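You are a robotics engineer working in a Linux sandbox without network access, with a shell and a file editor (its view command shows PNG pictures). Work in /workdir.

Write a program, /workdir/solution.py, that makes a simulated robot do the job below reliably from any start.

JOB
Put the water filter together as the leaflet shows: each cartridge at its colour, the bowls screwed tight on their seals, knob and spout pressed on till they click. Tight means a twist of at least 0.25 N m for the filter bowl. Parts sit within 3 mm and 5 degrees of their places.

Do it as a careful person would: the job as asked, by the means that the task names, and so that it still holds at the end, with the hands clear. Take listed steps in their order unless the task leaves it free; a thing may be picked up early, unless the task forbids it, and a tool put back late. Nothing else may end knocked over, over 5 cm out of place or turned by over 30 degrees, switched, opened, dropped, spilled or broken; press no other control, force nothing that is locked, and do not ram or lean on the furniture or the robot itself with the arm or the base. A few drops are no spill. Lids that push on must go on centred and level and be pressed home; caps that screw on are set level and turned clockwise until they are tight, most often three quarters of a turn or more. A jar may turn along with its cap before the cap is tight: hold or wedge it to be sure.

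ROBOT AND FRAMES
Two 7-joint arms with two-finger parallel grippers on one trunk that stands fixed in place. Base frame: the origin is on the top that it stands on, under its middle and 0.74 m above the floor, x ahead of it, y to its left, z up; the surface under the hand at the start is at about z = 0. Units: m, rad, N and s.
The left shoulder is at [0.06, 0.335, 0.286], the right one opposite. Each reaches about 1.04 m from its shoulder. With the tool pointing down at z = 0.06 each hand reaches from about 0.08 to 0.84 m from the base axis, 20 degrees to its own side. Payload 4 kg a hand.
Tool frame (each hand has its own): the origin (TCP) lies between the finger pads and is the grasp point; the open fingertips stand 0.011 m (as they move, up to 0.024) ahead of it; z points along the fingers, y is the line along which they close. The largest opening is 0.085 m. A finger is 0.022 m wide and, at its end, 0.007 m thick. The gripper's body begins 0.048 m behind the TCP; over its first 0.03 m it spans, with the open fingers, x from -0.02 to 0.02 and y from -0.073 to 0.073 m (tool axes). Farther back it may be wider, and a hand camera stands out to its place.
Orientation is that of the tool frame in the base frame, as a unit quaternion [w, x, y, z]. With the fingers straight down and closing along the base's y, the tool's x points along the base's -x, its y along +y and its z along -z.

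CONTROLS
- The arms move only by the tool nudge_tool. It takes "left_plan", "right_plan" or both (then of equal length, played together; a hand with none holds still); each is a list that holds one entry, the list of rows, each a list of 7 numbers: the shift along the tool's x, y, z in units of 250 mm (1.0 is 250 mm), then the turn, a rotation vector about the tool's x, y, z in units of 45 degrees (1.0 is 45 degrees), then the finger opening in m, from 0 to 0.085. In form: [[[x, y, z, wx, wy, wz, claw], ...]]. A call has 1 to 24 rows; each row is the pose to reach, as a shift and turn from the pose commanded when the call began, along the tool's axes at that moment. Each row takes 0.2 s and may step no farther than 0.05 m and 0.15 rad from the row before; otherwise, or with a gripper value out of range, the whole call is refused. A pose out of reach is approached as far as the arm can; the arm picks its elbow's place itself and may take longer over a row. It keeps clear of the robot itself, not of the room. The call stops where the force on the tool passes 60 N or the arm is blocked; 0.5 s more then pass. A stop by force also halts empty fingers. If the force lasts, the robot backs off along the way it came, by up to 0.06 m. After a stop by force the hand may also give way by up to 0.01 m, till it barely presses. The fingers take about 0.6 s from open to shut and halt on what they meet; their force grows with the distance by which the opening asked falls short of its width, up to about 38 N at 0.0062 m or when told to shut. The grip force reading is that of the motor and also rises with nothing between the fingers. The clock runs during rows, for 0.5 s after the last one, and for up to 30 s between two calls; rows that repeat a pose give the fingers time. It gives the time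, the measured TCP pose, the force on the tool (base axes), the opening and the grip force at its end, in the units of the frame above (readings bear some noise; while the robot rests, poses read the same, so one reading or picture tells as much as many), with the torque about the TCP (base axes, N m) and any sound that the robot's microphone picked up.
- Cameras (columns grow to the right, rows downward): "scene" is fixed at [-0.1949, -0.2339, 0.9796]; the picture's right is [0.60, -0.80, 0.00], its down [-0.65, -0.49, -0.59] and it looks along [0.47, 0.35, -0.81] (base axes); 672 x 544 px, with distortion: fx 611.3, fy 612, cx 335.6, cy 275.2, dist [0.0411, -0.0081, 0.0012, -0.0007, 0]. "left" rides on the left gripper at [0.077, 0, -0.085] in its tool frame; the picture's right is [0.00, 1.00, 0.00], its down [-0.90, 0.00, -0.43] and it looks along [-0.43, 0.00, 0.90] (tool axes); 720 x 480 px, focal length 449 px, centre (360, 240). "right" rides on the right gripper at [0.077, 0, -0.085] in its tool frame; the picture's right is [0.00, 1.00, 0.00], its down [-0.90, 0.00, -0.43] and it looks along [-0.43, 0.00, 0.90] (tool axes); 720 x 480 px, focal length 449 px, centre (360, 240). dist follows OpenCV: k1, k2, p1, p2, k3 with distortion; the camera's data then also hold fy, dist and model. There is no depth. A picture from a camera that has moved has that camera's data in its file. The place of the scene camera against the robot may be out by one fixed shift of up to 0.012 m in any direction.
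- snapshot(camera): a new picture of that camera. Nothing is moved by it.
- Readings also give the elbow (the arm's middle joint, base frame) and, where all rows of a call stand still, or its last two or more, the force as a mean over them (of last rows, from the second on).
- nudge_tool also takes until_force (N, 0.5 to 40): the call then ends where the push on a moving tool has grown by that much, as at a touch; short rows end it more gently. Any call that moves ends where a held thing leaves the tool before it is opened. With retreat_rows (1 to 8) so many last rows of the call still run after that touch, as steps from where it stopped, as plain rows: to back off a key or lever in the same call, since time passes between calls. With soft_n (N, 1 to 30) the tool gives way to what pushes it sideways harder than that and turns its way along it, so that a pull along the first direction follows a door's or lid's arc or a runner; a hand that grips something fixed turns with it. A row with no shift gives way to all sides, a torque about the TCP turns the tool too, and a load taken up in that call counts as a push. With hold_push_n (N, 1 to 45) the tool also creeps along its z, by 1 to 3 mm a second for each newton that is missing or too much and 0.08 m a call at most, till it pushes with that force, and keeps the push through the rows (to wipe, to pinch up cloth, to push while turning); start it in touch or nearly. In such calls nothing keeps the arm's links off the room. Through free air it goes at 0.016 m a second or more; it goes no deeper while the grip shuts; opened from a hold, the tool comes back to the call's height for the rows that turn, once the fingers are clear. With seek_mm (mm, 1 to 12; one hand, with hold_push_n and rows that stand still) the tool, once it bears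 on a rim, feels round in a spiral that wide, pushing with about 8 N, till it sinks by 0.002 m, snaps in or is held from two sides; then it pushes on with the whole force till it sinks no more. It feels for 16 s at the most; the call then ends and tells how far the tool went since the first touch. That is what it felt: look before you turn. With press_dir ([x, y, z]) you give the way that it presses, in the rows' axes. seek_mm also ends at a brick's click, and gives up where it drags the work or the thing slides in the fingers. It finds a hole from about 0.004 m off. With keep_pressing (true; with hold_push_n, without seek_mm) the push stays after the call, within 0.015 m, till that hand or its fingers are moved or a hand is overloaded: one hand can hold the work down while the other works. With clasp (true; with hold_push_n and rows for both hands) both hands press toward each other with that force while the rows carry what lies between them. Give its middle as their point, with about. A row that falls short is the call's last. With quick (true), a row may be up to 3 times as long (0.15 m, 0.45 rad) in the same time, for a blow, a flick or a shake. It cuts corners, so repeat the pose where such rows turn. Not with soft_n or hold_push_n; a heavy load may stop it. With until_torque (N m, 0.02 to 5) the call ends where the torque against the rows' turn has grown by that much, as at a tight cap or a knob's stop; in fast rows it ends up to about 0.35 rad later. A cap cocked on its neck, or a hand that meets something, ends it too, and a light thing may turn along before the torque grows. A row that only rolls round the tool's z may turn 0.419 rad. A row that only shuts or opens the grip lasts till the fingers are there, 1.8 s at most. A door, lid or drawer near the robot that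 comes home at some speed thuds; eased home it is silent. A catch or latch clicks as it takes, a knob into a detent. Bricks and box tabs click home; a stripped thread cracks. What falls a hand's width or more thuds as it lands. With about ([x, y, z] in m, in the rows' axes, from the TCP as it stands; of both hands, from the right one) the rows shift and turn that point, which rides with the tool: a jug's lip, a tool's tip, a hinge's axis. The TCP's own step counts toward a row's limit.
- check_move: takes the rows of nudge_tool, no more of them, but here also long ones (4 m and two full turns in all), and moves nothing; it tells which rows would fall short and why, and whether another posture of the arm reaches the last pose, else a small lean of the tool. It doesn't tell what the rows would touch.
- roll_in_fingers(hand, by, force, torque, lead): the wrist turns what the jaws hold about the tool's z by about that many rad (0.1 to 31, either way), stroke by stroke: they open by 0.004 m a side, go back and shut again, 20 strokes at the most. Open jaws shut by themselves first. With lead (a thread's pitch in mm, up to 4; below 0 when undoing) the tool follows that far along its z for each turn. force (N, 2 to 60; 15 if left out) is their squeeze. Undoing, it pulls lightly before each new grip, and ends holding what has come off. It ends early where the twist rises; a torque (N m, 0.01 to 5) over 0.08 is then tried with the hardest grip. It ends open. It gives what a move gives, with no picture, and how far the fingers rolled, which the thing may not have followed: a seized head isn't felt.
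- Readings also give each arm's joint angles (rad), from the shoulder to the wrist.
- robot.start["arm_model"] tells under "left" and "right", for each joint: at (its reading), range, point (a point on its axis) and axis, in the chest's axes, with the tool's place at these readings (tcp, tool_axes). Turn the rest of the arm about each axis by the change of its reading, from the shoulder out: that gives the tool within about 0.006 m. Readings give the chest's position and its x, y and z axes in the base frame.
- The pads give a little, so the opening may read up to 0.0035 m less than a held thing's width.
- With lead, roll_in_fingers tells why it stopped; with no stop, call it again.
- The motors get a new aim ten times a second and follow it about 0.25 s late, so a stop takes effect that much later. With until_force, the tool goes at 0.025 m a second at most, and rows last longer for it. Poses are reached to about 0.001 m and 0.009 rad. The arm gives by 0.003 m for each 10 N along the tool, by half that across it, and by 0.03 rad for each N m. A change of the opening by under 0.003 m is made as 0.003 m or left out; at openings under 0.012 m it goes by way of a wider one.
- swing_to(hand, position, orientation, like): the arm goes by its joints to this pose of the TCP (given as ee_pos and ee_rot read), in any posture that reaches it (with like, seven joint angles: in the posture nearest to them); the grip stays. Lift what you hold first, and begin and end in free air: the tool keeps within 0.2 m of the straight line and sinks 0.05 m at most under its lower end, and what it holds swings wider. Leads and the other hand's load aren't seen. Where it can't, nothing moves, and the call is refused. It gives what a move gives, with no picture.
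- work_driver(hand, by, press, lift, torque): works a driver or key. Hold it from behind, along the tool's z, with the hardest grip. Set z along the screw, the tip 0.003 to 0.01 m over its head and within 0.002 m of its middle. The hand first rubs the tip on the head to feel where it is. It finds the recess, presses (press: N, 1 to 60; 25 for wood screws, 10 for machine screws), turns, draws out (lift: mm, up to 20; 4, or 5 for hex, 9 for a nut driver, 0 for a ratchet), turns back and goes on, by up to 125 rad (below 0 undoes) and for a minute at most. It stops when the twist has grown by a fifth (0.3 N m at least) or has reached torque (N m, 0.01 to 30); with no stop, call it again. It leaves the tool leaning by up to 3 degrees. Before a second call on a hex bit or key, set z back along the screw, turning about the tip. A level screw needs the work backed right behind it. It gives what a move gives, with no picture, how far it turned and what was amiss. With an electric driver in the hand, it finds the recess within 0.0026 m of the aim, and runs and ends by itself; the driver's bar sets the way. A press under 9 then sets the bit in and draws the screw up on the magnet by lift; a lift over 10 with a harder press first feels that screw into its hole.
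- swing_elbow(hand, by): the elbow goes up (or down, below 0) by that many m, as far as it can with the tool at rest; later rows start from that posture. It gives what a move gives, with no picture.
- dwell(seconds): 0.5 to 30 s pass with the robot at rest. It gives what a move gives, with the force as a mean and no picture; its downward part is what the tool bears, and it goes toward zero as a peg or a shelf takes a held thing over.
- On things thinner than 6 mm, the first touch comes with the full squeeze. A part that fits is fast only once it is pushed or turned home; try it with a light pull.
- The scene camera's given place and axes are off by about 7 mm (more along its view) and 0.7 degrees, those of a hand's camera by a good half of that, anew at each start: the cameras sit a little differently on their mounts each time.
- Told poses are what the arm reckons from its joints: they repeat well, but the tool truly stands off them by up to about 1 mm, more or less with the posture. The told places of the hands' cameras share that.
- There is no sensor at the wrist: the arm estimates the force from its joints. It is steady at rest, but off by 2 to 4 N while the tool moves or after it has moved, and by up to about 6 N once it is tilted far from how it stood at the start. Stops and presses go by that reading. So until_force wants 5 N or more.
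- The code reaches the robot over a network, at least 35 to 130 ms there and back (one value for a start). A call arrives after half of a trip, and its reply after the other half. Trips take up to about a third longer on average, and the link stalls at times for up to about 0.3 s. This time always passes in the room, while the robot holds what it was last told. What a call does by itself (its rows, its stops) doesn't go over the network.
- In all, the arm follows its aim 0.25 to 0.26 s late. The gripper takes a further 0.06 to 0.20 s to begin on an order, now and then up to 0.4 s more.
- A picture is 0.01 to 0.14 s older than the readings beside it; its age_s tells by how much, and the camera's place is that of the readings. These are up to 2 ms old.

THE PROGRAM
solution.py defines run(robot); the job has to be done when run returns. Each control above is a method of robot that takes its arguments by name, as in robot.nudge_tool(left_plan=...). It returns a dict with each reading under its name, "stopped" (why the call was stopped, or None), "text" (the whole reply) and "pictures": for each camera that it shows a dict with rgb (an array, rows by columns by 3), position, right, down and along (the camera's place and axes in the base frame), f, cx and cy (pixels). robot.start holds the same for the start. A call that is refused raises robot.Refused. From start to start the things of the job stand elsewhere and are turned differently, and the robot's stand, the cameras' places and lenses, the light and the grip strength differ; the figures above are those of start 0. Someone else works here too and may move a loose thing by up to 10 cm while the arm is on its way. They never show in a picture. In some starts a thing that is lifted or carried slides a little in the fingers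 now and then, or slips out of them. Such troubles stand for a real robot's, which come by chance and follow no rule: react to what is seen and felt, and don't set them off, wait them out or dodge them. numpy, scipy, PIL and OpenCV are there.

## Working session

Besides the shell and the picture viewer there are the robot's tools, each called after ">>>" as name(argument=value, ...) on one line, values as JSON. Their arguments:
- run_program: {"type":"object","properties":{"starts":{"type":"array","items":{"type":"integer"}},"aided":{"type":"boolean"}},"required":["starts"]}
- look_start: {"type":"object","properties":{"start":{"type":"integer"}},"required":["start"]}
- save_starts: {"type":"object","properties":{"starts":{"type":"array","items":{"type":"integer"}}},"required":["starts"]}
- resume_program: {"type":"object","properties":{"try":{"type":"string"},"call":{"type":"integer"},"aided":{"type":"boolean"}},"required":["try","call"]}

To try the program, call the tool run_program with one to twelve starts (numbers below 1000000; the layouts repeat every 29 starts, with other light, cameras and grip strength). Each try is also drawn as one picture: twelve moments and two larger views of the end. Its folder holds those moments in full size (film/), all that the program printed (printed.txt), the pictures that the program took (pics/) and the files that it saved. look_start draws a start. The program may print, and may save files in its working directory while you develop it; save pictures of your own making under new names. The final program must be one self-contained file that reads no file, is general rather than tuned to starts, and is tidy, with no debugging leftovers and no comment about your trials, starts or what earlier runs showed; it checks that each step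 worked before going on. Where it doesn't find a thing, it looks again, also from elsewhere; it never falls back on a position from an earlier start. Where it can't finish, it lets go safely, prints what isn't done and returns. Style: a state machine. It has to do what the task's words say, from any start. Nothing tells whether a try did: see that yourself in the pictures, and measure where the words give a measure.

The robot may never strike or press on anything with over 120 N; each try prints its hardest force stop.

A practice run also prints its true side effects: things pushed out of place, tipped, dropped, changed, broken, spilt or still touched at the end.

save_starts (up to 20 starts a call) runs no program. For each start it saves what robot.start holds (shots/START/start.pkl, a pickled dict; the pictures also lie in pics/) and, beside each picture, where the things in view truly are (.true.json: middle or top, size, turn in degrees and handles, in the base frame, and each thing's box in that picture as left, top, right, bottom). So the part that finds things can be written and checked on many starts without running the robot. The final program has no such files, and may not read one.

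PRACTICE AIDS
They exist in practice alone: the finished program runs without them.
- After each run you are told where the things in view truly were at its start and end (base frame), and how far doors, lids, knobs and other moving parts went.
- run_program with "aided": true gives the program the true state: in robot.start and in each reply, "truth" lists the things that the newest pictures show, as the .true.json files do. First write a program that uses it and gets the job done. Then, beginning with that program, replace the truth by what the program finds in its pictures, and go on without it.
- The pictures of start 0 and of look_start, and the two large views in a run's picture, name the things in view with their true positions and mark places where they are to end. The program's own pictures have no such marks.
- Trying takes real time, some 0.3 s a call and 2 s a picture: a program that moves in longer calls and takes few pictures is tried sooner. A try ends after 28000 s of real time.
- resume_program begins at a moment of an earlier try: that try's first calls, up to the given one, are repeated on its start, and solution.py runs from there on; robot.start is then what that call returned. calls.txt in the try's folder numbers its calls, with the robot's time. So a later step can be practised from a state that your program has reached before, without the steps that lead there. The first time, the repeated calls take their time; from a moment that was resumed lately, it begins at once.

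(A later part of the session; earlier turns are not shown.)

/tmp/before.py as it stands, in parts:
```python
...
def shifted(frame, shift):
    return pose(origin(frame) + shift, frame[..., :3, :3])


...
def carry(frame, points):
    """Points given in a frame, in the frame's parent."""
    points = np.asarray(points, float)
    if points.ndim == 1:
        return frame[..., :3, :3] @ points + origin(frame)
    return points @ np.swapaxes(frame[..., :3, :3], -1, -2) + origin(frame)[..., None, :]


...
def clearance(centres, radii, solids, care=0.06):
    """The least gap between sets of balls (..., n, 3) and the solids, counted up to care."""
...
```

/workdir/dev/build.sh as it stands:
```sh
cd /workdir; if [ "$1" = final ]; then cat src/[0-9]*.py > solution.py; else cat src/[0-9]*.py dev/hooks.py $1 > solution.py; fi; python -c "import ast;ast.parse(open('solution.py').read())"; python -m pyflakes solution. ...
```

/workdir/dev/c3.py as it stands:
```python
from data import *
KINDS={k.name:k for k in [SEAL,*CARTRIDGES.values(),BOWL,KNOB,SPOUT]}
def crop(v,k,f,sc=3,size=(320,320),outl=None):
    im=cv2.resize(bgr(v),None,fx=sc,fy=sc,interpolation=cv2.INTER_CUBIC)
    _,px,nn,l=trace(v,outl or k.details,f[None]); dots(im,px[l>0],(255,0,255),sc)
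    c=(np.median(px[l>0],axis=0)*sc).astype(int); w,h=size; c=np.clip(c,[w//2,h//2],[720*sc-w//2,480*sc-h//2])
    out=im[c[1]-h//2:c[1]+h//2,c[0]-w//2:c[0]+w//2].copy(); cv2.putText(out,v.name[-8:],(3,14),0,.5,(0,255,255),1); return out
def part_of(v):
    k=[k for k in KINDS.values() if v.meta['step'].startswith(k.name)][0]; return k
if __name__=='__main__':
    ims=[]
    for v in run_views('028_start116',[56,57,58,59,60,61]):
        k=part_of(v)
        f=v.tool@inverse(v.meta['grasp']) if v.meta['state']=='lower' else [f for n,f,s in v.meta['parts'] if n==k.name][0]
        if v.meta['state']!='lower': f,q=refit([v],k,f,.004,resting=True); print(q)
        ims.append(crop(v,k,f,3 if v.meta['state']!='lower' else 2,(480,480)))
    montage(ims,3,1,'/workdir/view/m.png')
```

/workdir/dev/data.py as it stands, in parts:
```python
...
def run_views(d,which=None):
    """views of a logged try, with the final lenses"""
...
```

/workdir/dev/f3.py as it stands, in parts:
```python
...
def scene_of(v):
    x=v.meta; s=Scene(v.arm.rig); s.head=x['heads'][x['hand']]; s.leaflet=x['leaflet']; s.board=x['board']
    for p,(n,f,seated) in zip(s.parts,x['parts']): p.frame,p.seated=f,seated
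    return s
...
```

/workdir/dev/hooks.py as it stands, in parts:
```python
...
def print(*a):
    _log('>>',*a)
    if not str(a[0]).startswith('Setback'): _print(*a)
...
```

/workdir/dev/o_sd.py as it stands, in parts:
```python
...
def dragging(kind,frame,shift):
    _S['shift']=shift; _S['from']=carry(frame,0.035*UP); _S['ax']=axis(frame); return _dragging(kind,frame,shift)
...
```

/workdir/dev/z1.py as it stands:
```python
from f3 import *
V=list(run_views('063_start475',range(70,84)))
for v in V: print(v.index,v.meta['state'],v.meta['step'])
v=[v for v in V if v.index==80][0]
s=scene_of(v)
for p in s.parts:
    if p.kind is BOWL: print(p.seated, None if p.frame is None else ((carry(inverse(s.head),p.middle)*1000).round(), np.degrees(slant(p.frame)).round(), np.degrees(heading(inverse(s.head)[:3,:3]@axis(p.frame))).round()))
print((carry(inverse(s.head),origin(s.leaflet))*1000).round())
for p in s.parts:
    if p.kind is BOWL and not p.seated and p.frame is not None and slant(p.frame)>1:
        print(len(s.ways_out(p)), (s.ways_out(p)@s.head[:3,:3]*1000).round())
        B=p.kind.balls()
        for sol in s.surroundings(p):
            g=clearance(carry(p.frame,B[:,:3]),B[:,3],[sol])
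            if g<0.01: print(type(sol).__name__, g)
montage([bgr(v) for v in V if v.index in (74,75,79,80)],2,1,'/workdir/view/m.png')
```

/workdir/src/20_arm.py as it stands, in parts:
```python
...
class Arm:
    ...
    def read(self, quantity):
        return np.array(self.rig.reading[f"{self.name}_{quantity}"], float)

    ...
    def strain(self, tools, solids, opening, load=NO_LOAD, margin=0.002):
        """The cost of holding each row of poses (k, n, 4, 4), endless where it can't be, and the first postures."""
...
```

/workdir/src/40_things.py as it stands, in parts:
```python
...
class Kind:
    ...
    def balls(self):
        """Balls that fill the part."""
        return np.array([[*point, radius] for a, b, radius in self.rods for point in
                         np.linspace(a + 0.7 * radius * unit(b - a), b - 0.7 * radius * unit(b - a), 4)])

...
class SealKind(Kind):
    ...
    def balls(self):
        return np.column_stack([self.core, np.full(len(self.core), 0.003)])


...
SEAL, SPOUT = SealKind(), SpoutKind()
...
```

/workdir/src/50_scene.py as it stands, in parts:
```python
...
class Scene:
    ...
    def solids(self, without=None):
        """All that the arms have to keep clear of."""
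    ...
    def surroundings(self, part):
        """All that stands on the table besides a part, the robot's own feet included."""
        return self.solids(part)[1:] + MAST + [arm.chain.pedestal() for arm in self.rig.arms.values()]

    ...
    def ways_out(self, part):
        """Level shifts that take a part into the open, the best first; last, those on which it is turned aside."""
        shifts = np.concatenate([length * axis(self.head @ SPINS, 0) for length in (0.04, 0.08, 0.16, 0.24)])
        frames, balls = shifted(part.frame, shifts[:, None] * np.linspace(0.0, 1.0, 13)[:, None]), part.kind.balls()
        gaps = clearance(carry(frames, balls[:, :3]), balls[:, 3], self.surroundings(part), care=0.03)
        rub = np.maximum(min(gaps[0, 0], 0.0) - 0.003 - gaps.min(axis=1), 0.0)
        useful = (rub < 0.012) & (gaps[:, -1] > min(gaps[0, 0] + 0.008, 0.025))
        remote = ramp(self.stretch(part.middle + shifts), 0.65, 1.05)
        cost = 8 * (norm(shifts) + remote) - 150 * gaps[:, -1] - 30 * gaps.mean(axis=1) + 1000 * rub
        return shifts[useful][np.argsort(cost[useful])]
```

```bash
cd /workdir/dev && grep -B8 -A3 DRAG ../runs/065_start486/log.txt | cut -c1-140; cat > z5.py <<'EOF'
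from f3 import *
import re
n=int(re.findall(r'drag  #(\d+)',open('/workdir/runs/065_start486/log.txt').read())[0])
v=list(run_views('065_start486',[n-1]))[0]
s=scene_of(v); p=s.spout; arms=list(v.arm.rig.arms.values()); solids=s.solids(p); B=SPOUT.balls()
print([t for t in v.truth if 'board' in t['name']])
for sh in s.ways_out(p)[:12]:
    paths,costs=dragging(SPOUT,p.frame,sh)
    fr=shifted(p.frame,sh*np.linspace(0,1,13)[:,None]); g=clearance(carry(fr,B[:,:3]),B[:,3],s.surroundings(p),care=.03)
    print((sh*1000).round(),(g*1000).round().astype(int),[round(float((costs+a.strain(paths,solids,0.0)[0]).min()),1) for a in arms])
EOF
python z5.py
```

```text
 194.2    swing 
 196.8    swing 
 199.1    lost []
 199.1 examine [spout] #23
 208.2    measure 2 0.62 
 208.2    err [-1.6, 1.5, -1.2] tilt 93/93 yawerr 177
 208.2 drag  #25
 220.8    feel short 11.2 z 41.2
 230.0    DRAG spout from [325.0, 61.0, 9.0] axis [ 0.12 -0.99 -0.05] by [-139.0, -80.0, 0.0]
 230.0 examine [spout] #25
 233.6    swing 
 236.9    swing 
[{'name': 'parts board', 'centre': [0.248, 0.207, 0.016], 'size': [0.3, 0.072, 0.032], 'yaw': -80.0, 'tilt': 0, 'foot_top_z': [0.0, 0.032]}]
[  -0. -160.    0.] [ 5  5  5  5  5  9 10 12 13 13 14 16 21] [0.7, 0.7]
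[-208. -120.    0.] [ 5 -5 -2 -2 -1  6 15 21 30 30 30 30 30] [0.9, 2.2]
[-139.  -80.    0.] [ 5 -5 -3 -2 -2 -2 -1  2 12 15 18 25 30] [0.8, 1.0]
[-155.  -41.    0.] [ 5 -6 -7 -7 -8 -5 -4 -1 12 25 30 30 30] [1.4, 1.1]
[-232.  -62.    0.] [ 5 -7 -7 -6 -4  5 25 30 30 30 30 30 22] [2.5, 2.9]
[-170. -170.    0.] [ 5 -2 -2  4  3 -8 -8 -9  2 19 30 30 30] [0.7, 2.0]
[ -42. -155.    0.] [  5   4   1   6  17  13   2  -7  -9 -10   0  13  27] [0.8, 1.2]
[-160.    0.    0.] [  5  -6  -8  -8 -12  -8  -8  -4  10  23  30  30  30] [2.2, 1.1]
[-120. -208.    0.] [  5  -1   0  14  -6  -8   8   4  -6 -11  -2   7  19] [0.8, 2.5]
[-208.  120.    0.] [  5  -8  -8 -13  -8  -8  -3  12  28  30  30  30  30] [inf, inf]
[-155.   42.    0.] [  5  -5  -8  -8 -15  -9  -8  -8   1  13  26  30  30] [3.6, 2.5]
```

```bash
cd /workdir/dev && sed -i 's/+ 1000 \* rub/+ 10000 * rub/' ../src/50_scene.py && python z5.py | tail -11 | head -4 && python z1.py | tail -3 && cd .. && sh dev/build.sh final && wc -l solution.py && awk 'length>120' solution.py | wc -l && grep -n -i -E "truth|start [0-9]|trial|debug|pickle|open\(|TODO|hack|run [0-9]" solution.py; sed -n 1,200p solution.py
```

```text
[  -0. -160.    0.] [ 5  5  5  5  5  9 10 12 13 13 14 16 21] [0.7, 0.7]
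[-208. -120.    0.] [ 5 -5 -2 -2 -1  6 15 21 30 30 30 30 30] [0.9, 2.2]
[-139.  -80.    0.] [ 5 -5 -3 -2 -2 -2 -1  2 12 15 18 25 30] [0.8, 1.0]
[-232.  -62.    0.] [ 5 -7 -7 -6 -4  5 25 30 30 30 30 30 22] [2.5, 2.9]
1 [[-240.    0.    0.]]
Block 0.0037784974370234058
Block 0.005863320625055086
2383 solution.py
0
"""Puts the water filter together: seals, cartridges, bowls, knob and spout, in the leaflet's order."""

import contextlib
import itertools
import math

import cv2
import numpy as np
from scipy.interpolate import CubicSpline
from scipy.ndimage import gaussian_filter1d
from scipy.spatial.transform import Rotation

# ---------------------------------------------------------------- geometry
# Poses are 4 x 4 matrices. Every helper takes stacks of its arguments too.

UP = np.array([0.0, 0.0, 1.0])
DOWNWARD = np.diag([-1.0, 1.0, -1.0])
HANDS = ("left", "right")


class Setback(Exception):
    """A step did not work as planned; the job looks again and goes on."""


class Refusal(Setback):
    """The robot has not taken a command."""


class Slip(Setback):
    """The held part has left the hand."""


def ramp(value, low, high):
    return np.clip((value - low) / (high - low), 0.0, 1.0)


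def norm(v):
    return np.linalg.norm(v, axis=-1)


def unit(v):
    v = np.asarray(v, float)
    return v / np.maximum(norm(v), 1e-12)[..., None]


def wrap(angle):
    return (angle + np.pi) % (2 * np.pi) - np.pi


def turn(vector):
    vector = np.asarray(vector, float)
    flat = Rotation.from_rotvec(vector.reshape(-1, 3)).as_matrix()
    return flat.reshape(vector.shape[:-1] + (3, 3))


def turn_vector(matrix):
    flat = Rotation.from_matrix(matrix.reshape(-1, 3, 3)).as_rotvec()
    return flat.reshape(matrix.shape[:-2] + (3,))


def spin(angle):
    return turn(np.multiply.outer(angle, UP))


def lean(angle):
    return turn(np.multiply.outer(angle, [0.0, 1.0, 0.0]))


def least_turn(a, b):
    """The smallest rotation vector that takes direction a to direction b."""
    cross = np.cross(a, b)
    angle = np.arctan2(norm(cross), np.sum(a * b, axis=-1))
    return unit(cross + [0.0, 1e-11, 0.0]) * angle[..., None]


def pose(position=(0.0, 0.0, 0.0), axes=np.eye(3)):
    position, axes = np.asarray(position, float), np.asarray(axes, float)
    shape = np.broadcast_shapes(position.shape[:-1], axes.shape[:-2])
    out = np.zeros(shape + (4, 4))
    out[..., :3, :3], out[..., :3, 3], out[..., 3, 3] = axes, position, 1.0
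    return out


def along(position, direction):
    """A pose whose z axis points in the direction."""
    return pose(position, turn(least_turn(UP, unit(direction))))


def origin(frame):
    return frame[..., :3, 3]


def axis(frame, index=2):
    return frame[..., :3, index]


def heading(vector):
    return np.arctan2(vector[..., 1], vector[..., 0])


def slant(frame):
    """The angle between a frame's z axis and straight up."""
    return np.arccos(np.clip(frame[..., 2, 2], -1.0, 1.0))


def shifted(frame, shift):
    return pose(origin(frame) + shift, frame[..., :3, :3])


def raised(frame, height):
    return shifted(frame, np.multiply.outer(height, UP))


def carry(frame, points):
    """Points given in a frame, in the frame's parent."""
    points = np.asarray(points, float)
    if points.ndim == 1:
        return frame[..., :3, :3] @ points + origin(frame)
    return points @ np.swapaxes(frame[..., :3, :3], -1, -2) + origin(frame)[..., None, :]


def inverse(frame):
    return np.linalg.inv(frame)


def between(a, b, share):
    """Poses on the straight way from a to b."""
    share = np.asarray(share, float)[..., None]
    twist = turn_vector(np.swapaxes(a[..., :3, :3], -1, -2) @ b[..., :3, :3])
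    return pose(origin(a) + share * (origin(b) - origin(a)), a[..., :3, :3] @ turn(share * twist))


def apart(a, b):
    """The distance and the angle between two poses."""
    relative = inverse(a) @ b
    return norm(origin(relative)), norm(turn_vector(relative[..., :3, :3]))


class Rod:
    """A solid cylinder."""

    def __init__(self, a, b, radius):
        a, b = np.asarray(a, float), np.asarray(b, float)
        self.middle, self.axis, self.half, self.radius = (a + b) / 2, unit(b - a), norm(b - a) / 2, radius
        self.bound = math.hypot(self.half, radius)

    def distance(self, points):
        offset = points - self.middle
        height = offset @ self.axis
        side = np.sqrt(np.maximum(np.einsum("...i,...i", offset, offset) - height ** 2, 0.0)) - self.radius
        end = np.abs(height) - self.half
        return np.hypot(np.maximum(side, 0.0), np.maximum(end, 0.0)) + np.minimum(np.maximum(side, end), 0.0)

    def corners(self):
        ring = self.radius * axis(spin(np.arange(16) * np.pi / 8), 0)
        return carry(along(self.middle, self.axis), np.vstack([ring - self.half * UP, ring + self.half * UP]))


class Block:
    """A solid box between two corners given in a frame."""

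    def __init__(self, frame, low, high):
        low, high = np.asarray(low, float), np.asarray(high, float)
        self.middle, self.axes, self.half = carry(frame, (low + high) / 2), frame[:3, :3], (high - low) / 2
        self.bound = norm(self.half)

    def distance(self, points):
        over = np.abs((points - self.middle) @ self.axes) - self.half
        return norm(np.maximum(over, 0.0)) + np.minimum(over.max(axis=-1), 0.0)

    def corners(self):
        return self.middle + (np.array(list(itertools.product((-1, 1), repeat=3))) * self.half) @ self.axes.T


def clearance(centres, radii, solids, care=0.06):
    """The least gap between sets of balls (..., n, 3) and the solids, counted up to care."""
    flat = centres.reshape(-1, 3)
    sizes = np.broadcast_to(radii, centres.shape[:-1]).ravel()
    gap = np.full(len(flat), care)
    square = np.einsum("ij,ij->i", flat, flat)
    for solid in solids:
        reach = solid.bound + care + sizes
        near = np.flatnonzero(square - 2 * flat @ solid.middle + solid.middle @ solid.middle < reach * reach)
        gap[near] = np.minimum(gap[near], solid.distance(flat[near]) - sizes[near])
    return gap.reshape(centres.shape[:-1]).min(axis=-1, initial=care)


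# ---------------------------------------------------------------- the arms

FULL_OPENING = 0.085
NO_LOAD = np.zeros((0, 4))
LINK_RADII = np.array([0.055] * 4 + [0.064] + [0.055] * 5)
WRIST_BACK = 0.3095
DETOURS = (0.0, 0.0, 0.15, 0.3, 0.3, 0.5, 0.5)
CAMERA_MOUNT = pose([0.0768, 0.0, -0.0845], lean(-math.asin(0.43)) @ spin(np.pi / 2))
MAST = [Rod([0, 0, 0], [0, 0, 0.05], 0.052), Block(pose(), [-0.12, -0.03, 0.0], [0.06, 0.03, 0.125]),
        Rod([0.0, 0, 0.11], [-0.15, 0, 0.7], 0.024), Block(pose(), [-0.19, -0.08, 0.68], [-0.03, 0.08, 0.93])]


def fingertip(opening):
```

```bash
cd /workdir && cat src/20_arm.py
```

```text
# ---------------------------------------------------------------- the arms

FULL_OPENING = 0.085
NO_LOAD = np.zeros((0, 4))
LINK_RADII = np.array([0.055] * 4 + [0.064] + [0.055] * 5)
WRIST_BACK = 0.3095
DETOURS = (0.0, 0.0, 0.15, 0.3, 0.3, 0.5, 0.5)
CAMERA_MOUNT = pose([0.0768, 0.0, -0.0845], lean(-math.asin(0.43)) @ spin(np.pi / 2))
MAST = [Rod([0, 0, 0], [0, 0, 0.05], 0.052), Block(pose(), [-0.12, -0.03, 0.0], [0.06, 0.03, 0.125]),
        Rod([0.0, 0, 0.11], [-0.15, 0, 0.7], 0.024), Block(pose(), [-0.19, -0.08, 0.68], [-0.03, 0.08, 0.93])]


def fingertip(opening):
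    """How far the fingertips stand ahead of the TCP."""
    side = max(opening / 2 - 0.0049, 0.0)
    return min(math.sqrt(0.0571 ** 2 - side ** 2) - 0.032, 0.024)


def hand_balls(opening):
    """Balls (x, y, z, radius) that fill the hand and the wrist; those of the fingertips come first."""
    tip, half = fingertip(opening), opening / 2
    pairs = [(x, half + 0.0035, tip - back, 0.0037) for x in (-0.008, 0.008) for back in (0.0037, 0.014)]
    pairs += [(x, half + 0.007, tip - 0.027, 0.007) for x in (-0.005, 0.005)]
    pairs += [(0.0, half + 0.013, tip - 0.045, 0.016), (0.0, 0.033 + opening / 4, -0.062, 0.021),
              (0.0, 0.018, -0.069, 0.021), (0.0, 0.04, -0.095, 0.024), (0.052, 0.022, -0.17, 0.03)]
    balls = [(x, sign * y, z, r) for x, y, z, r in pairs for sign in (-1, 1)]
    balls += [(0.085, 0.0, -0.1, 0.028), (0.0, 0.0, -0.115, 0.042)]
    balls += [(0.0, 0.0, -back, 0.048) for back in (0.155, 0.205, 0.255, WRIST_BACK)]
    return np.array(balls)


class Chain:
    """The kinematics of one arm, for many postures at once."""

    def __init__(self, model, chest):
        self.rest = np.array(model["at"])
        self.low, self.high = np.array(model["range"]).T
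        self.points = carry(chest, model["point"])
        self.axes = unit(np.array(model["axis"]) @ chest[:3, :3].T)
        self.tool = chest @ pose(model["tcp"], np.array(model["tool_axes"]).T)
        self.shoulder = np.append(self.points[0, :2], self.points[1, 2])
        self.cross = np.swapaxes(np.cross(self.axes[:, None], np.eye(3)), 1, 2)

    def forward(self, joints):
        """The tool's poses, and the joints' points and axes."""
        change = joints - self.rest
        sines, cosines = np.sin(change)[..., None, None], np.cos(change)[..., None, None]
        turns = np.eye(3) + sines * self.cross + (1 - cosines) * (self.cross @ self.cross)
        points, axes = np.empty((2, len(joints), 7, 3))
        rotation, shift = np.eye(3), np.zeros(3)
        for j in range(7):
            points[:, j], axes[:, j] = rotation @ self.points[j] + shift, rotation @ self.axes[j]
            rotation = rotation @ turns[:, j]
            shift = points[:, j] - rotation @ self.points[j]
        return pose(shift, rotation) @ self.tool, points, axes

    def step(self, joints, goals, damping, pull=None):
        """One least-motion step toward the goals, and the error before it."""
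        tool, points, axes = self.forward(joints)
        twist = turn_vector(goals[:, :3, :3] @ np.swapaxes(tool[:, :3, :3], 1, 2))
        error = np.concatenate([origin(goals) - origin(tool), 0.3 * twist], axis=1)
        moves = np.concatenate([np.cross(axes, origin(tool)[:, None] - points), 0.3 * axes], axis=2)
        free = np.zeros_like(joints) if pull is None else pull
        wanted = error - np.einsum("kj,kji->ki", free, moves)
        gram = np.swapaxes(moves, 1, 2) @ moves + damping ** 2 * np.eye(6)
        change = free + (moves @ np.linalg.solve(gram, wanted[..., None]))[..., 0]
        return joints + change / np.maximum(np.abs(change).max(axis=1, keepdims=True) / 0.5, 1.0), norm(error)

    def solve(self, goals):
        """Elbow-up postures for tool poses, and the room left to their joints (negative out of reach)."""
        wrist = origin(goals) - WRIST_BACK * axis(goals)
        joints = np.tile([0.0, 0.4, 0.0, 1.7, 0.0, 1.0, 0.0], (len(goals), 1))
        joints[:, 0] = heading(wrist - self.shoulder) * np.sign(self.axes[0, 2])
        for count in range(26):
            tool, _, axes = self.forward(joints)
            upright = turn(least_turn(axis(tool), axis(goals)))
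            roll = turn_vector(goals[:, :3, :3] @ np.swapaxes(upright @ tool[:, :3, :3], 1, 2))
            sense = np.sum(axes[:, 6] * axis(tool), axis=1)
            joints[:, 6] = wrap(joints[:, 6] + sense * np.sum(roll * axis(goals), axis=1))
            pull = -0.5 * joints * np.eye(7)[2] if count < 20 else None
            joints, error = self.step(joints, goals, 0.03 if count < 12 else 0.008, pull)
        return joints, np.where(error < 0.001, self.room(joints), -1.0)

    def follow(self, joints, paths):
        """The postures that the arm takes along paths (k, n, 4, 4), and how far it falls short."""
        joints = np.broadcast_to(joints, (len(paths), 7))
        postures, short = np.empty(paths.shape[:2] + (7,)), np.empty(paths.shape[:2])
        for i in range(paths.shape[1]):
            for _ in range(3):
                joints, short[:, i] = self.step(joints, paths[:, i], 0.004)
                if short[:, i].max() < 0.0015:
                    break
            postures[:, i] = joints
        return postures, short

    def room(self, joints):
        """How far, in rad, postures are from the nearest end of a joint or from a stretched arm."""
        ends = np.minimum(joints - self.low, self.high - joints).min(axis=-1)
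        return np.minimum(ends, (joints[..., 3] - 0.15) / 2)

    def link_balls(self, joints):
        """The centres of balls that fill the upper arm and the forearm."""
        points = self.forward(joints.reshape(-1, 7))[1]
        shares = np.linspace(0.25, 1.0, 5)[:, None]
        links = [points[:, a, None] + shares * (points[:, b, None] - points[:, a, None]) for a, b in ((1, 3), (3, 5))]
        return np.concatenate(links, axis=1).reshape(joints.shape[:-1] + (10, 3))

    def pedestal(self):
        return Rod(self.shoulder * [1, 1, 0], self.shoulder + 0.05 * UP, 0.052)

    def column(self):
        """The pedestal with the upper arm standing on it."""
        return Rod(self.shoulder * [1, 1, 0], self.shoulder + 0.48 * UP, 0.062)

    def solids(self, joints):
        tool, points, _ = (part[0] for part in self.forward(joints[None]))
        return [self.pedestal(), Rod(points[1], points[3] + 0.05 * unit(points[3] - points[1]), 0.058),
                Rod(points[3], points[5] + 0.04 * unit(points[5] - points[3]), 0.055),
                Rod(points[5], carry(tool, [0, 0, -0.15]), 0.05),
                Block(tool, [-0.04, -0.075, -0.2], [0.11, 0.075, 0.02])]

    def arcs(self, start, goal, long_roll, progress):
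        """Poses from start to goal whose wrist circles the shoulder, rolling the short or the long way."""
        wrists = [origin(end) - WRIST_BACK * axis(end) - self.shoulder for end in (start, goal)]
        bearings, radii = [heading(w) for w in wrists], [norm(w[:2]) for w in wrists]
        first, last = (spin(-bearing) @ end[:3, :3] for bearing, end in zip(bearings, (start, goal)))
        swing = least_turn(first[:, 2], last[:, 2])
        roll = turn_vector((turn(swing) @ first).T @ last)[2]
        roll -= long_roll * math.copysign(2 * np.pi, roll)
        bearing = bearings[0] + progress * wrap(bearings[1] - bearings[0])
        axes = spin(bearing) @ turn(np.multiply.outer(progress, swing)) @ first @ spin(progress * roll)
        radius = radii[0] + progress * (radii[1] - radii[0])
        places = self.shoulder + radius[..., None] * axis(spin(bearing), 0) + WRIST_BACK * axis(axes)
        places[..., 2] = start[2, 3] + progress * (goal[2, 3] - start[2, 3])
        return pose(places, axes)


class Arm:
    """One arm of the robot: its readings and its moves."""

    def __init__(self, rig, name):
        start = rig.reading
        self.rig, self.name = rig, name
        self.chain = Chain(start["arm_model"][name], pose(start["chest position"], np.array(start["chest axes"]).T))
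        self.opening = FULL_OPENING
        self.load = NO_LOAD
        self.lens = pose()
        self.parked = False

    def read(self, quantity):
        return np.array(self.rig.reading[f"{self.name}_{quantity}"], float)

    @property
    def tool(self):
        return pose(self.read("ee_pos"), Rotation.from_quat(np.roll(self.read("ee_rot"), -1)).as_matrix())

    @property
    def joints(self):
        return self.read("joint angles")

    @property
    def width(self):
        return float(self.read("grip_width"))

    @property
    def other(self):
        return self.rig.arms[HANDS[1 - HANDS.index(self.name)]]

    def rows(self, poses):
        relative = inverse(self.tool) @ poses
        twists = turn_vector(relative[:, :3, :3])
        for i in range(1, len(twists)):
            around = twists[i] - 2 * np.pi * unit(twists[i])
            if norm(around - twists[i - 1]) < norm(twists[i] - twists[i - 1]):
                twists[i] = around
        table = np.column_stack([origin(relative) / 0.25, twists / (np.pi / 4), np.full(len(poses), self.opening)])
        return {f"{self.name}_plan": [table.tolist()]}

    def command(self, control, **arguments):
        try:
            reply = getattr(self.rig.robot, control)(**arguments)
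        except self.rig.robot.Refused as refusal:
            raise Refusal(f"{control} was refused: {refusal}") from None
        if "left_ee_pos" in reply:
            self.rig.reading = reply
        self.rig.clicks += any(sound in str(reply.get("heard")) for sound in ("snap", "click"))
        if len(self.load) and "left the tool" in str(reply.get("stopped")):
            self.load = NO_LOAD
            raise Slip(f"the part slipped out of the {self.name} hand")
        return reply

    def snapshot(self):
        return View(self.command("snapshot", camera=self.name)["pictures"][self.name], self)

    def nudge(self, poses, **options):
        return self.command("nudge_tool", **self.rows(poses), **options)

    def grip(self, opening):
        self.opening = float(np.clip(opening, 0.0, FULL_OPENING))
        self.nudge(self.tool[None])

    def push(self, force, **options):
        """Creeps straight down until it pushes with that force."""
        self.nudge(np.tile(self.tool, (5, 1, 1)), hold_push_n=force, press_dir=(-self.tool[2, :3]).tolist(), **options)

    def play(self, path, step=0.045, twist=0.135, **options):
        """Goes along a path in even rows; returns the reply of the last call."""
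        path = np.concatenate([self.tool[None], path])
        lengths, angles = apart(path[:-1], path[1:])
        clock = np.append(0.0, np.cumsum(np.maximum(np.maximum(lengths / step, angles / twist), 1e-6)))
        count = math.ceil(clock[-1])
        where = np.interp(np.arange(1, count + 1) * clock[-1] / count, clock, np.arange(len(path)))
        index = np.minimum(where.astype(int), len(path) - 2)
        poses = between(path[index], path[index + 1], where - index)
        for chunk in np.array_split(poses, math.ceil(count / 22)):
            reply = self.nudge(chunk, **options)
            if reply["stopped"] or "out of reach" in reply["text"]:
                break
        return reply

    def slide(self, goal, step=0.03, **options):
        return self.play(goal[None], step, 0.1, **options)

    def glide(self, goal):
        """Goes straight to a pose in free air, unless it is there."""
        distance, angle = apart(self.tool, goal)
        if distance > 0.003 or angle > 0.015:
            self.arrive(self.slide(goal, 0.04), goal, 0.012)

    def settle(self, goal):
        """Goes straight to a pose and takes up what is left over."""
        for _ in range(3):
            self.arrive(self.slide(goal), goal, 0.012)
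            distance, angle = apart(self.tool, goal)
            if distance < 0.0006 and angle < 0.006:
                break

    def feel(self, goal, force=6):
        """Goes slowly toward a pose until it touches something; returns how far short of the pose it ends."""
        reply = self.slide(goal, 0.004, until_force=force)
        if not reply["stopped"]:
            self.arrive(reply, goal)
        return float(apart(self.tool, goal)[0])

    def arrive(self, reply, goal, slack=0.006):
        if reply["stopped"]:
            raise Setback(f"the {self.name} hand was stopped: {reply['stopped']}")
        distance, angle = apart(self.tool, goal)
        if distance > slack or angle > 0.03 + 3 * slack:
            raise Setback(f"the {self.name} hand fell short by {distance:.3f} m and {angle:.2f} rad")

    def neighbours(self):
        """The mast, and the room that the other arm takes when it is parked."""
        other = self.other
        return MAST + (other.chain.solids(other.joints) if other.parked else [other.chain.column()])

    def hand_gap(self, tools, solids, opening=None, load=None):
        """The gap that the hand and its load keep to the solids and to the rest of the robot."""
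        balls = np.vstack([hand_balls(self.opening if opening is None else opening),
                           self.load if load is None else load])
        return clearance(carry(tools, balls[:, :3]), balls[:, 3], solids + self.neighbours() + [self.chain.pedestal()])

    def link_gap(self, postures, solids):
        return clearance(self.chain.link_balls(postures), LINK_RADII, solids + self.neighbours())

    def passable(self, path):
        """Whether the robot itself expects to get along the path."""
        picks = np.unique(np.linspace(0, len(path) - 1, 22).round().astype(int))
        return "fall short" not in self.command("check_move", **self.rows(path[picks]))["text"]

    def feasible(self, joints, paths, solids):
        """The postures along paths (k, n, 4, 4) from a posture, and which of them the arm can take."""
        postures, short = self.chain.follow(joints, paths)
        good = (short < 0.002) & (self.chain.room(postures) > min(0.04, np.min(self.chain.room(joints)) - 0.02))
        good &= self.link_gap(postures, solids) > min(0.005, np.min(self.link_gap(joints, solids)) - 0.002)
        good[:, 1:] &= np.abs(np.diff(postures, axis=1)).max(axis=2) < 0.6
        return postures, good

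    def routes(self, start, joints, goal, solids):
        """Yields clear paths of the tool from start to goal with their last postures, the lowest first."""
        clock = np.linspace(0.0, 1.0, 36)
        hump = np.clip(np.minimum(clock, 1 - clock) / 0.2, 0.0, 1.0)
        progress = np.array([np.clip((clock - a) / (1 - a - b), 0.0, 1.0)
                             for a, b in ((0, 0), (0.2, 0), (0, 0.2), (0.2, 0.2))])
        flat = np.concatenate([self.chain.arcs(start, goal, long_roll, progress) for long_roll in (0, 1)])
        ends = self.hand_gap(np.stack([start, goal]), solids) - 0.002
        away = [norm(origin(flat) - origin(end)) for end in (start, goal)]
        for climb in (0.0, 0.03, 0.06, 0.1, 0.15, 0.21, 0.28, 0.36):
            rise = hump * np.maximum(min(start[2, 3], goal[2, 3]) + climb - flat[..., 2, 3], 0.0)
            if climb and not rise.any():
                continue
            paths = raised(flat, rise)
            needed = np.minimum(0.022, np.minimum(*(end + 0.15 * np.maximum(far, rise - 0.08)
                                                    for end, far in zip(ends, away))))
            paths = paths[(self.hand_gap(paths, solids) >= needed).all(axis=1)]
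            if len(paths):
                postures, good = self.feasible(joints, paths, solids)
                effort = np.abs(np.diff(postures, axis=1)).sum(axis=(1, 2))
                for k in sorted(np.flatnonzero(good.all(axis=1)), key=lambda k: effort[k])[:2]:
                    yield paths[k], postures[k, -1]

    def exits(self, tool, joints, solids):
        """Straight ways from a pose out into free air: the poses and postures at their ends, and their costs."""
        inward = unit((self.chain.shoulder - origin(tool)) * [1, 1, 0])
        ways = unit([UP, -axis(tool), UP - 0.9 * axis(tool), UP + inward, UP - inward])
        lengths = np.array([0.0, 0.02, 0.04, 0.07, 0.1, 0.14, 0.18, 0.23, 0.28])
        tools = shifted(tool, ways[:, None] * lengths[:, None])
        postures, good = self.feasible(joints, tools, solids)
        gaps = self.hand_gap(tools, solids)
        good = np.logical_and.accumulate(good & (gaps > min(gaps[0, 0], 0.01) - 0.002), axis=1) & (gaps > 0.03)
        good[1:, 0] = False
        return tools[good], postures[good], (lengths + 0.05 * np.arange(len(ways))[:, None])[good]

    def swing_way(self, start, joints, goal, solids, detours=DETOURS):
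        """A clear swing of the joints: the pose at which it begins, its postures and the pose at its end; or None."""
        upright, room = self.chain.solve(goal[None])
        outs, firsts, out_costs = self.exits(start, joints, solids)
        ins, lasts, in_costs = self.exits(goal, upright[0], solids)
        pairs, chance = np.argsort(out_costs[:, None] + in_costs, axis=None), np.random.default_rng(0)
        for number, detour in enumerate(detours if room[0] > 0 and len(pairs) else ()):
            i, j = divmod(pairs[np.sort(chance.integers(len(pairs), size=30))] if number else pairs[:20], len(ins))
            vias = (firsts[i] + lasts[j]) / 2 + detour * chance.normal(size=(len(i), 7))
            postures = np.hstack([np.linspace(a, b, 16, axis=1) for a, b in ((firsts[i], vias), (vias, lasts[j]))])
            tools = self.chain.forward(postures.reshape(-1, 7))[0].reshape(len(i), -1, 4, 4)
            clear = (self.hand_gap(tools, solids) > 0.028) & (self.link_gap(postures, solids) > 0.012)
            for k in np.flatnonzero(clear.all(axis=1) & (self.chain.room(vias) > 0.05)):
                return outs[i[k]], [vias[k], lasts[j[k]]][not detour:], ins[j[k]]
        return None

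    def has_way(self, start, goal, solids):
        """Whether the arm, standing upright at start, would get to the goal."""
        joints = self.chain.solve(start[None])[0][0]
        return bool(self.swing_way(start, joints, goal, solids) or next(self.routes(start, joints, goal, solids), None))

    def swing(self, posture):
        """Goes by the joints, in legs short enough to keep to the even way between the two postures."""
        legs = np.linspace(self.joints, posture, math.ceil(np.abs(posture - self.joints)[:6].max()) + 1)[1:]
        for joints, tool in zip(legs, self.chain.forward(legs)[0]):
            turning = np.roll(Rotation.from_matrix(tool[:3, :3]).as_quat(), 1)
            self.arrive(self.command("swing_to", hand=self.name, position=origin(tool).tolist(),
                                     orientation=turning.tolist(), like=joints.tolist()), tool, 0.02)

    def travel(self, goal, solids, detours=DETOURS):
        """Takes the hand to a pose through free air; False if there is no way.

        Along a path of the tool the arm drifts from its upright posture; where it would go too far, it swings instead.
        If the robot refuses a swing, one with a wider detour is tried.
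        """
        things, solids = solids, solids + self.other.chain.solids(self.other.joints)
        routes = list(itertools.islice(self.routes(self.tool, self.joints, goal, solids), 2))
        upright, room = (item[0] for item in self.chain.solve(goal[None]))
        for strict in (True, False):
            for path, posture in routes:
                drifted = abs(posture[2]) > 0.7 or abs(posture[4] - upright[4]) > 1.3
                cramped = self.chain.room(posture) < min(room, 0.3) - 0.08
                if not (strict and (drifted or cramped)) and self.passable(path):
                    self.parked = False
                    self.arrive(self.play(path), goal, 0.04)
                    self.glide(goal)
                    return True
            if strict and (way := self.swing_way(self.tool, self.joints, goal, solids, detours)):
                self.parked = False
                self.glide(way[0])
                try:
                    for posture in way[1]:
                        self.swing(posture)
                except Refusal:
                    return self.travel(goal, things, detours[3:])
                self.glide(way[2])
                self.glide(goal)
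                return True
        return False

    def strain(self, tools, solids, opening, load=NO_LOAD, margin=0.002):
        """The cost of holding each row of poses (k, n, 4, 4), endless where it can't be, and the first postures."""
        cost, postures = np.full(len(tools), np.inf), np.zeros((len(tools), 7))
        wrists = norm(origin(tools) - WRIST_BACK * axis(tools) - self.chain.shoulder)
        able = np.flatnonzero(((wrists > 0.24) & (wrists < 0.74)).all(axis=1))
        gap = self.hand_gap(tools[able], solids, opening, load).min(axis=1)
        able, gap = able[gap > margin], gap[gap > margin]
        if len(able):
            joints, room = self.chain.solve(tools[able, 0])
            rest, short = self.chain.follow(joints, tools[able])
            room = np.minimum(room, np.where(short.max(axis=1) < 0.002, self.chain.room(rest).min(axis=1), -1.0))
            links = self.link_gap(rest, solids).min(axis=1)
            price = 3 * ramp(gap, 0.016, 0.0) + 2 * ramp(room, 0.35, 0.0) + ramp(links, 0.04, 0.0)
            price += self.rig.whim * self.rig.chance.random(len(able))
            cost[able], postures[able] = np.where((room > 0.045) & (links > 0.008), price, np.inf), joints
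        return cost, postures


class Rig:
    """The robot with its latest reading. Whim blurs the costs of poses, so that a second try goes another way."""

    def __init__(self, robot):
        self.robot, self.reading, self.clicks = robot, robot.start, 0
        self.whim, self.chance = 0.0, np.random.default_rng(0)
        self.arms = {name: Arm(self, name) for name in HANDS}
```

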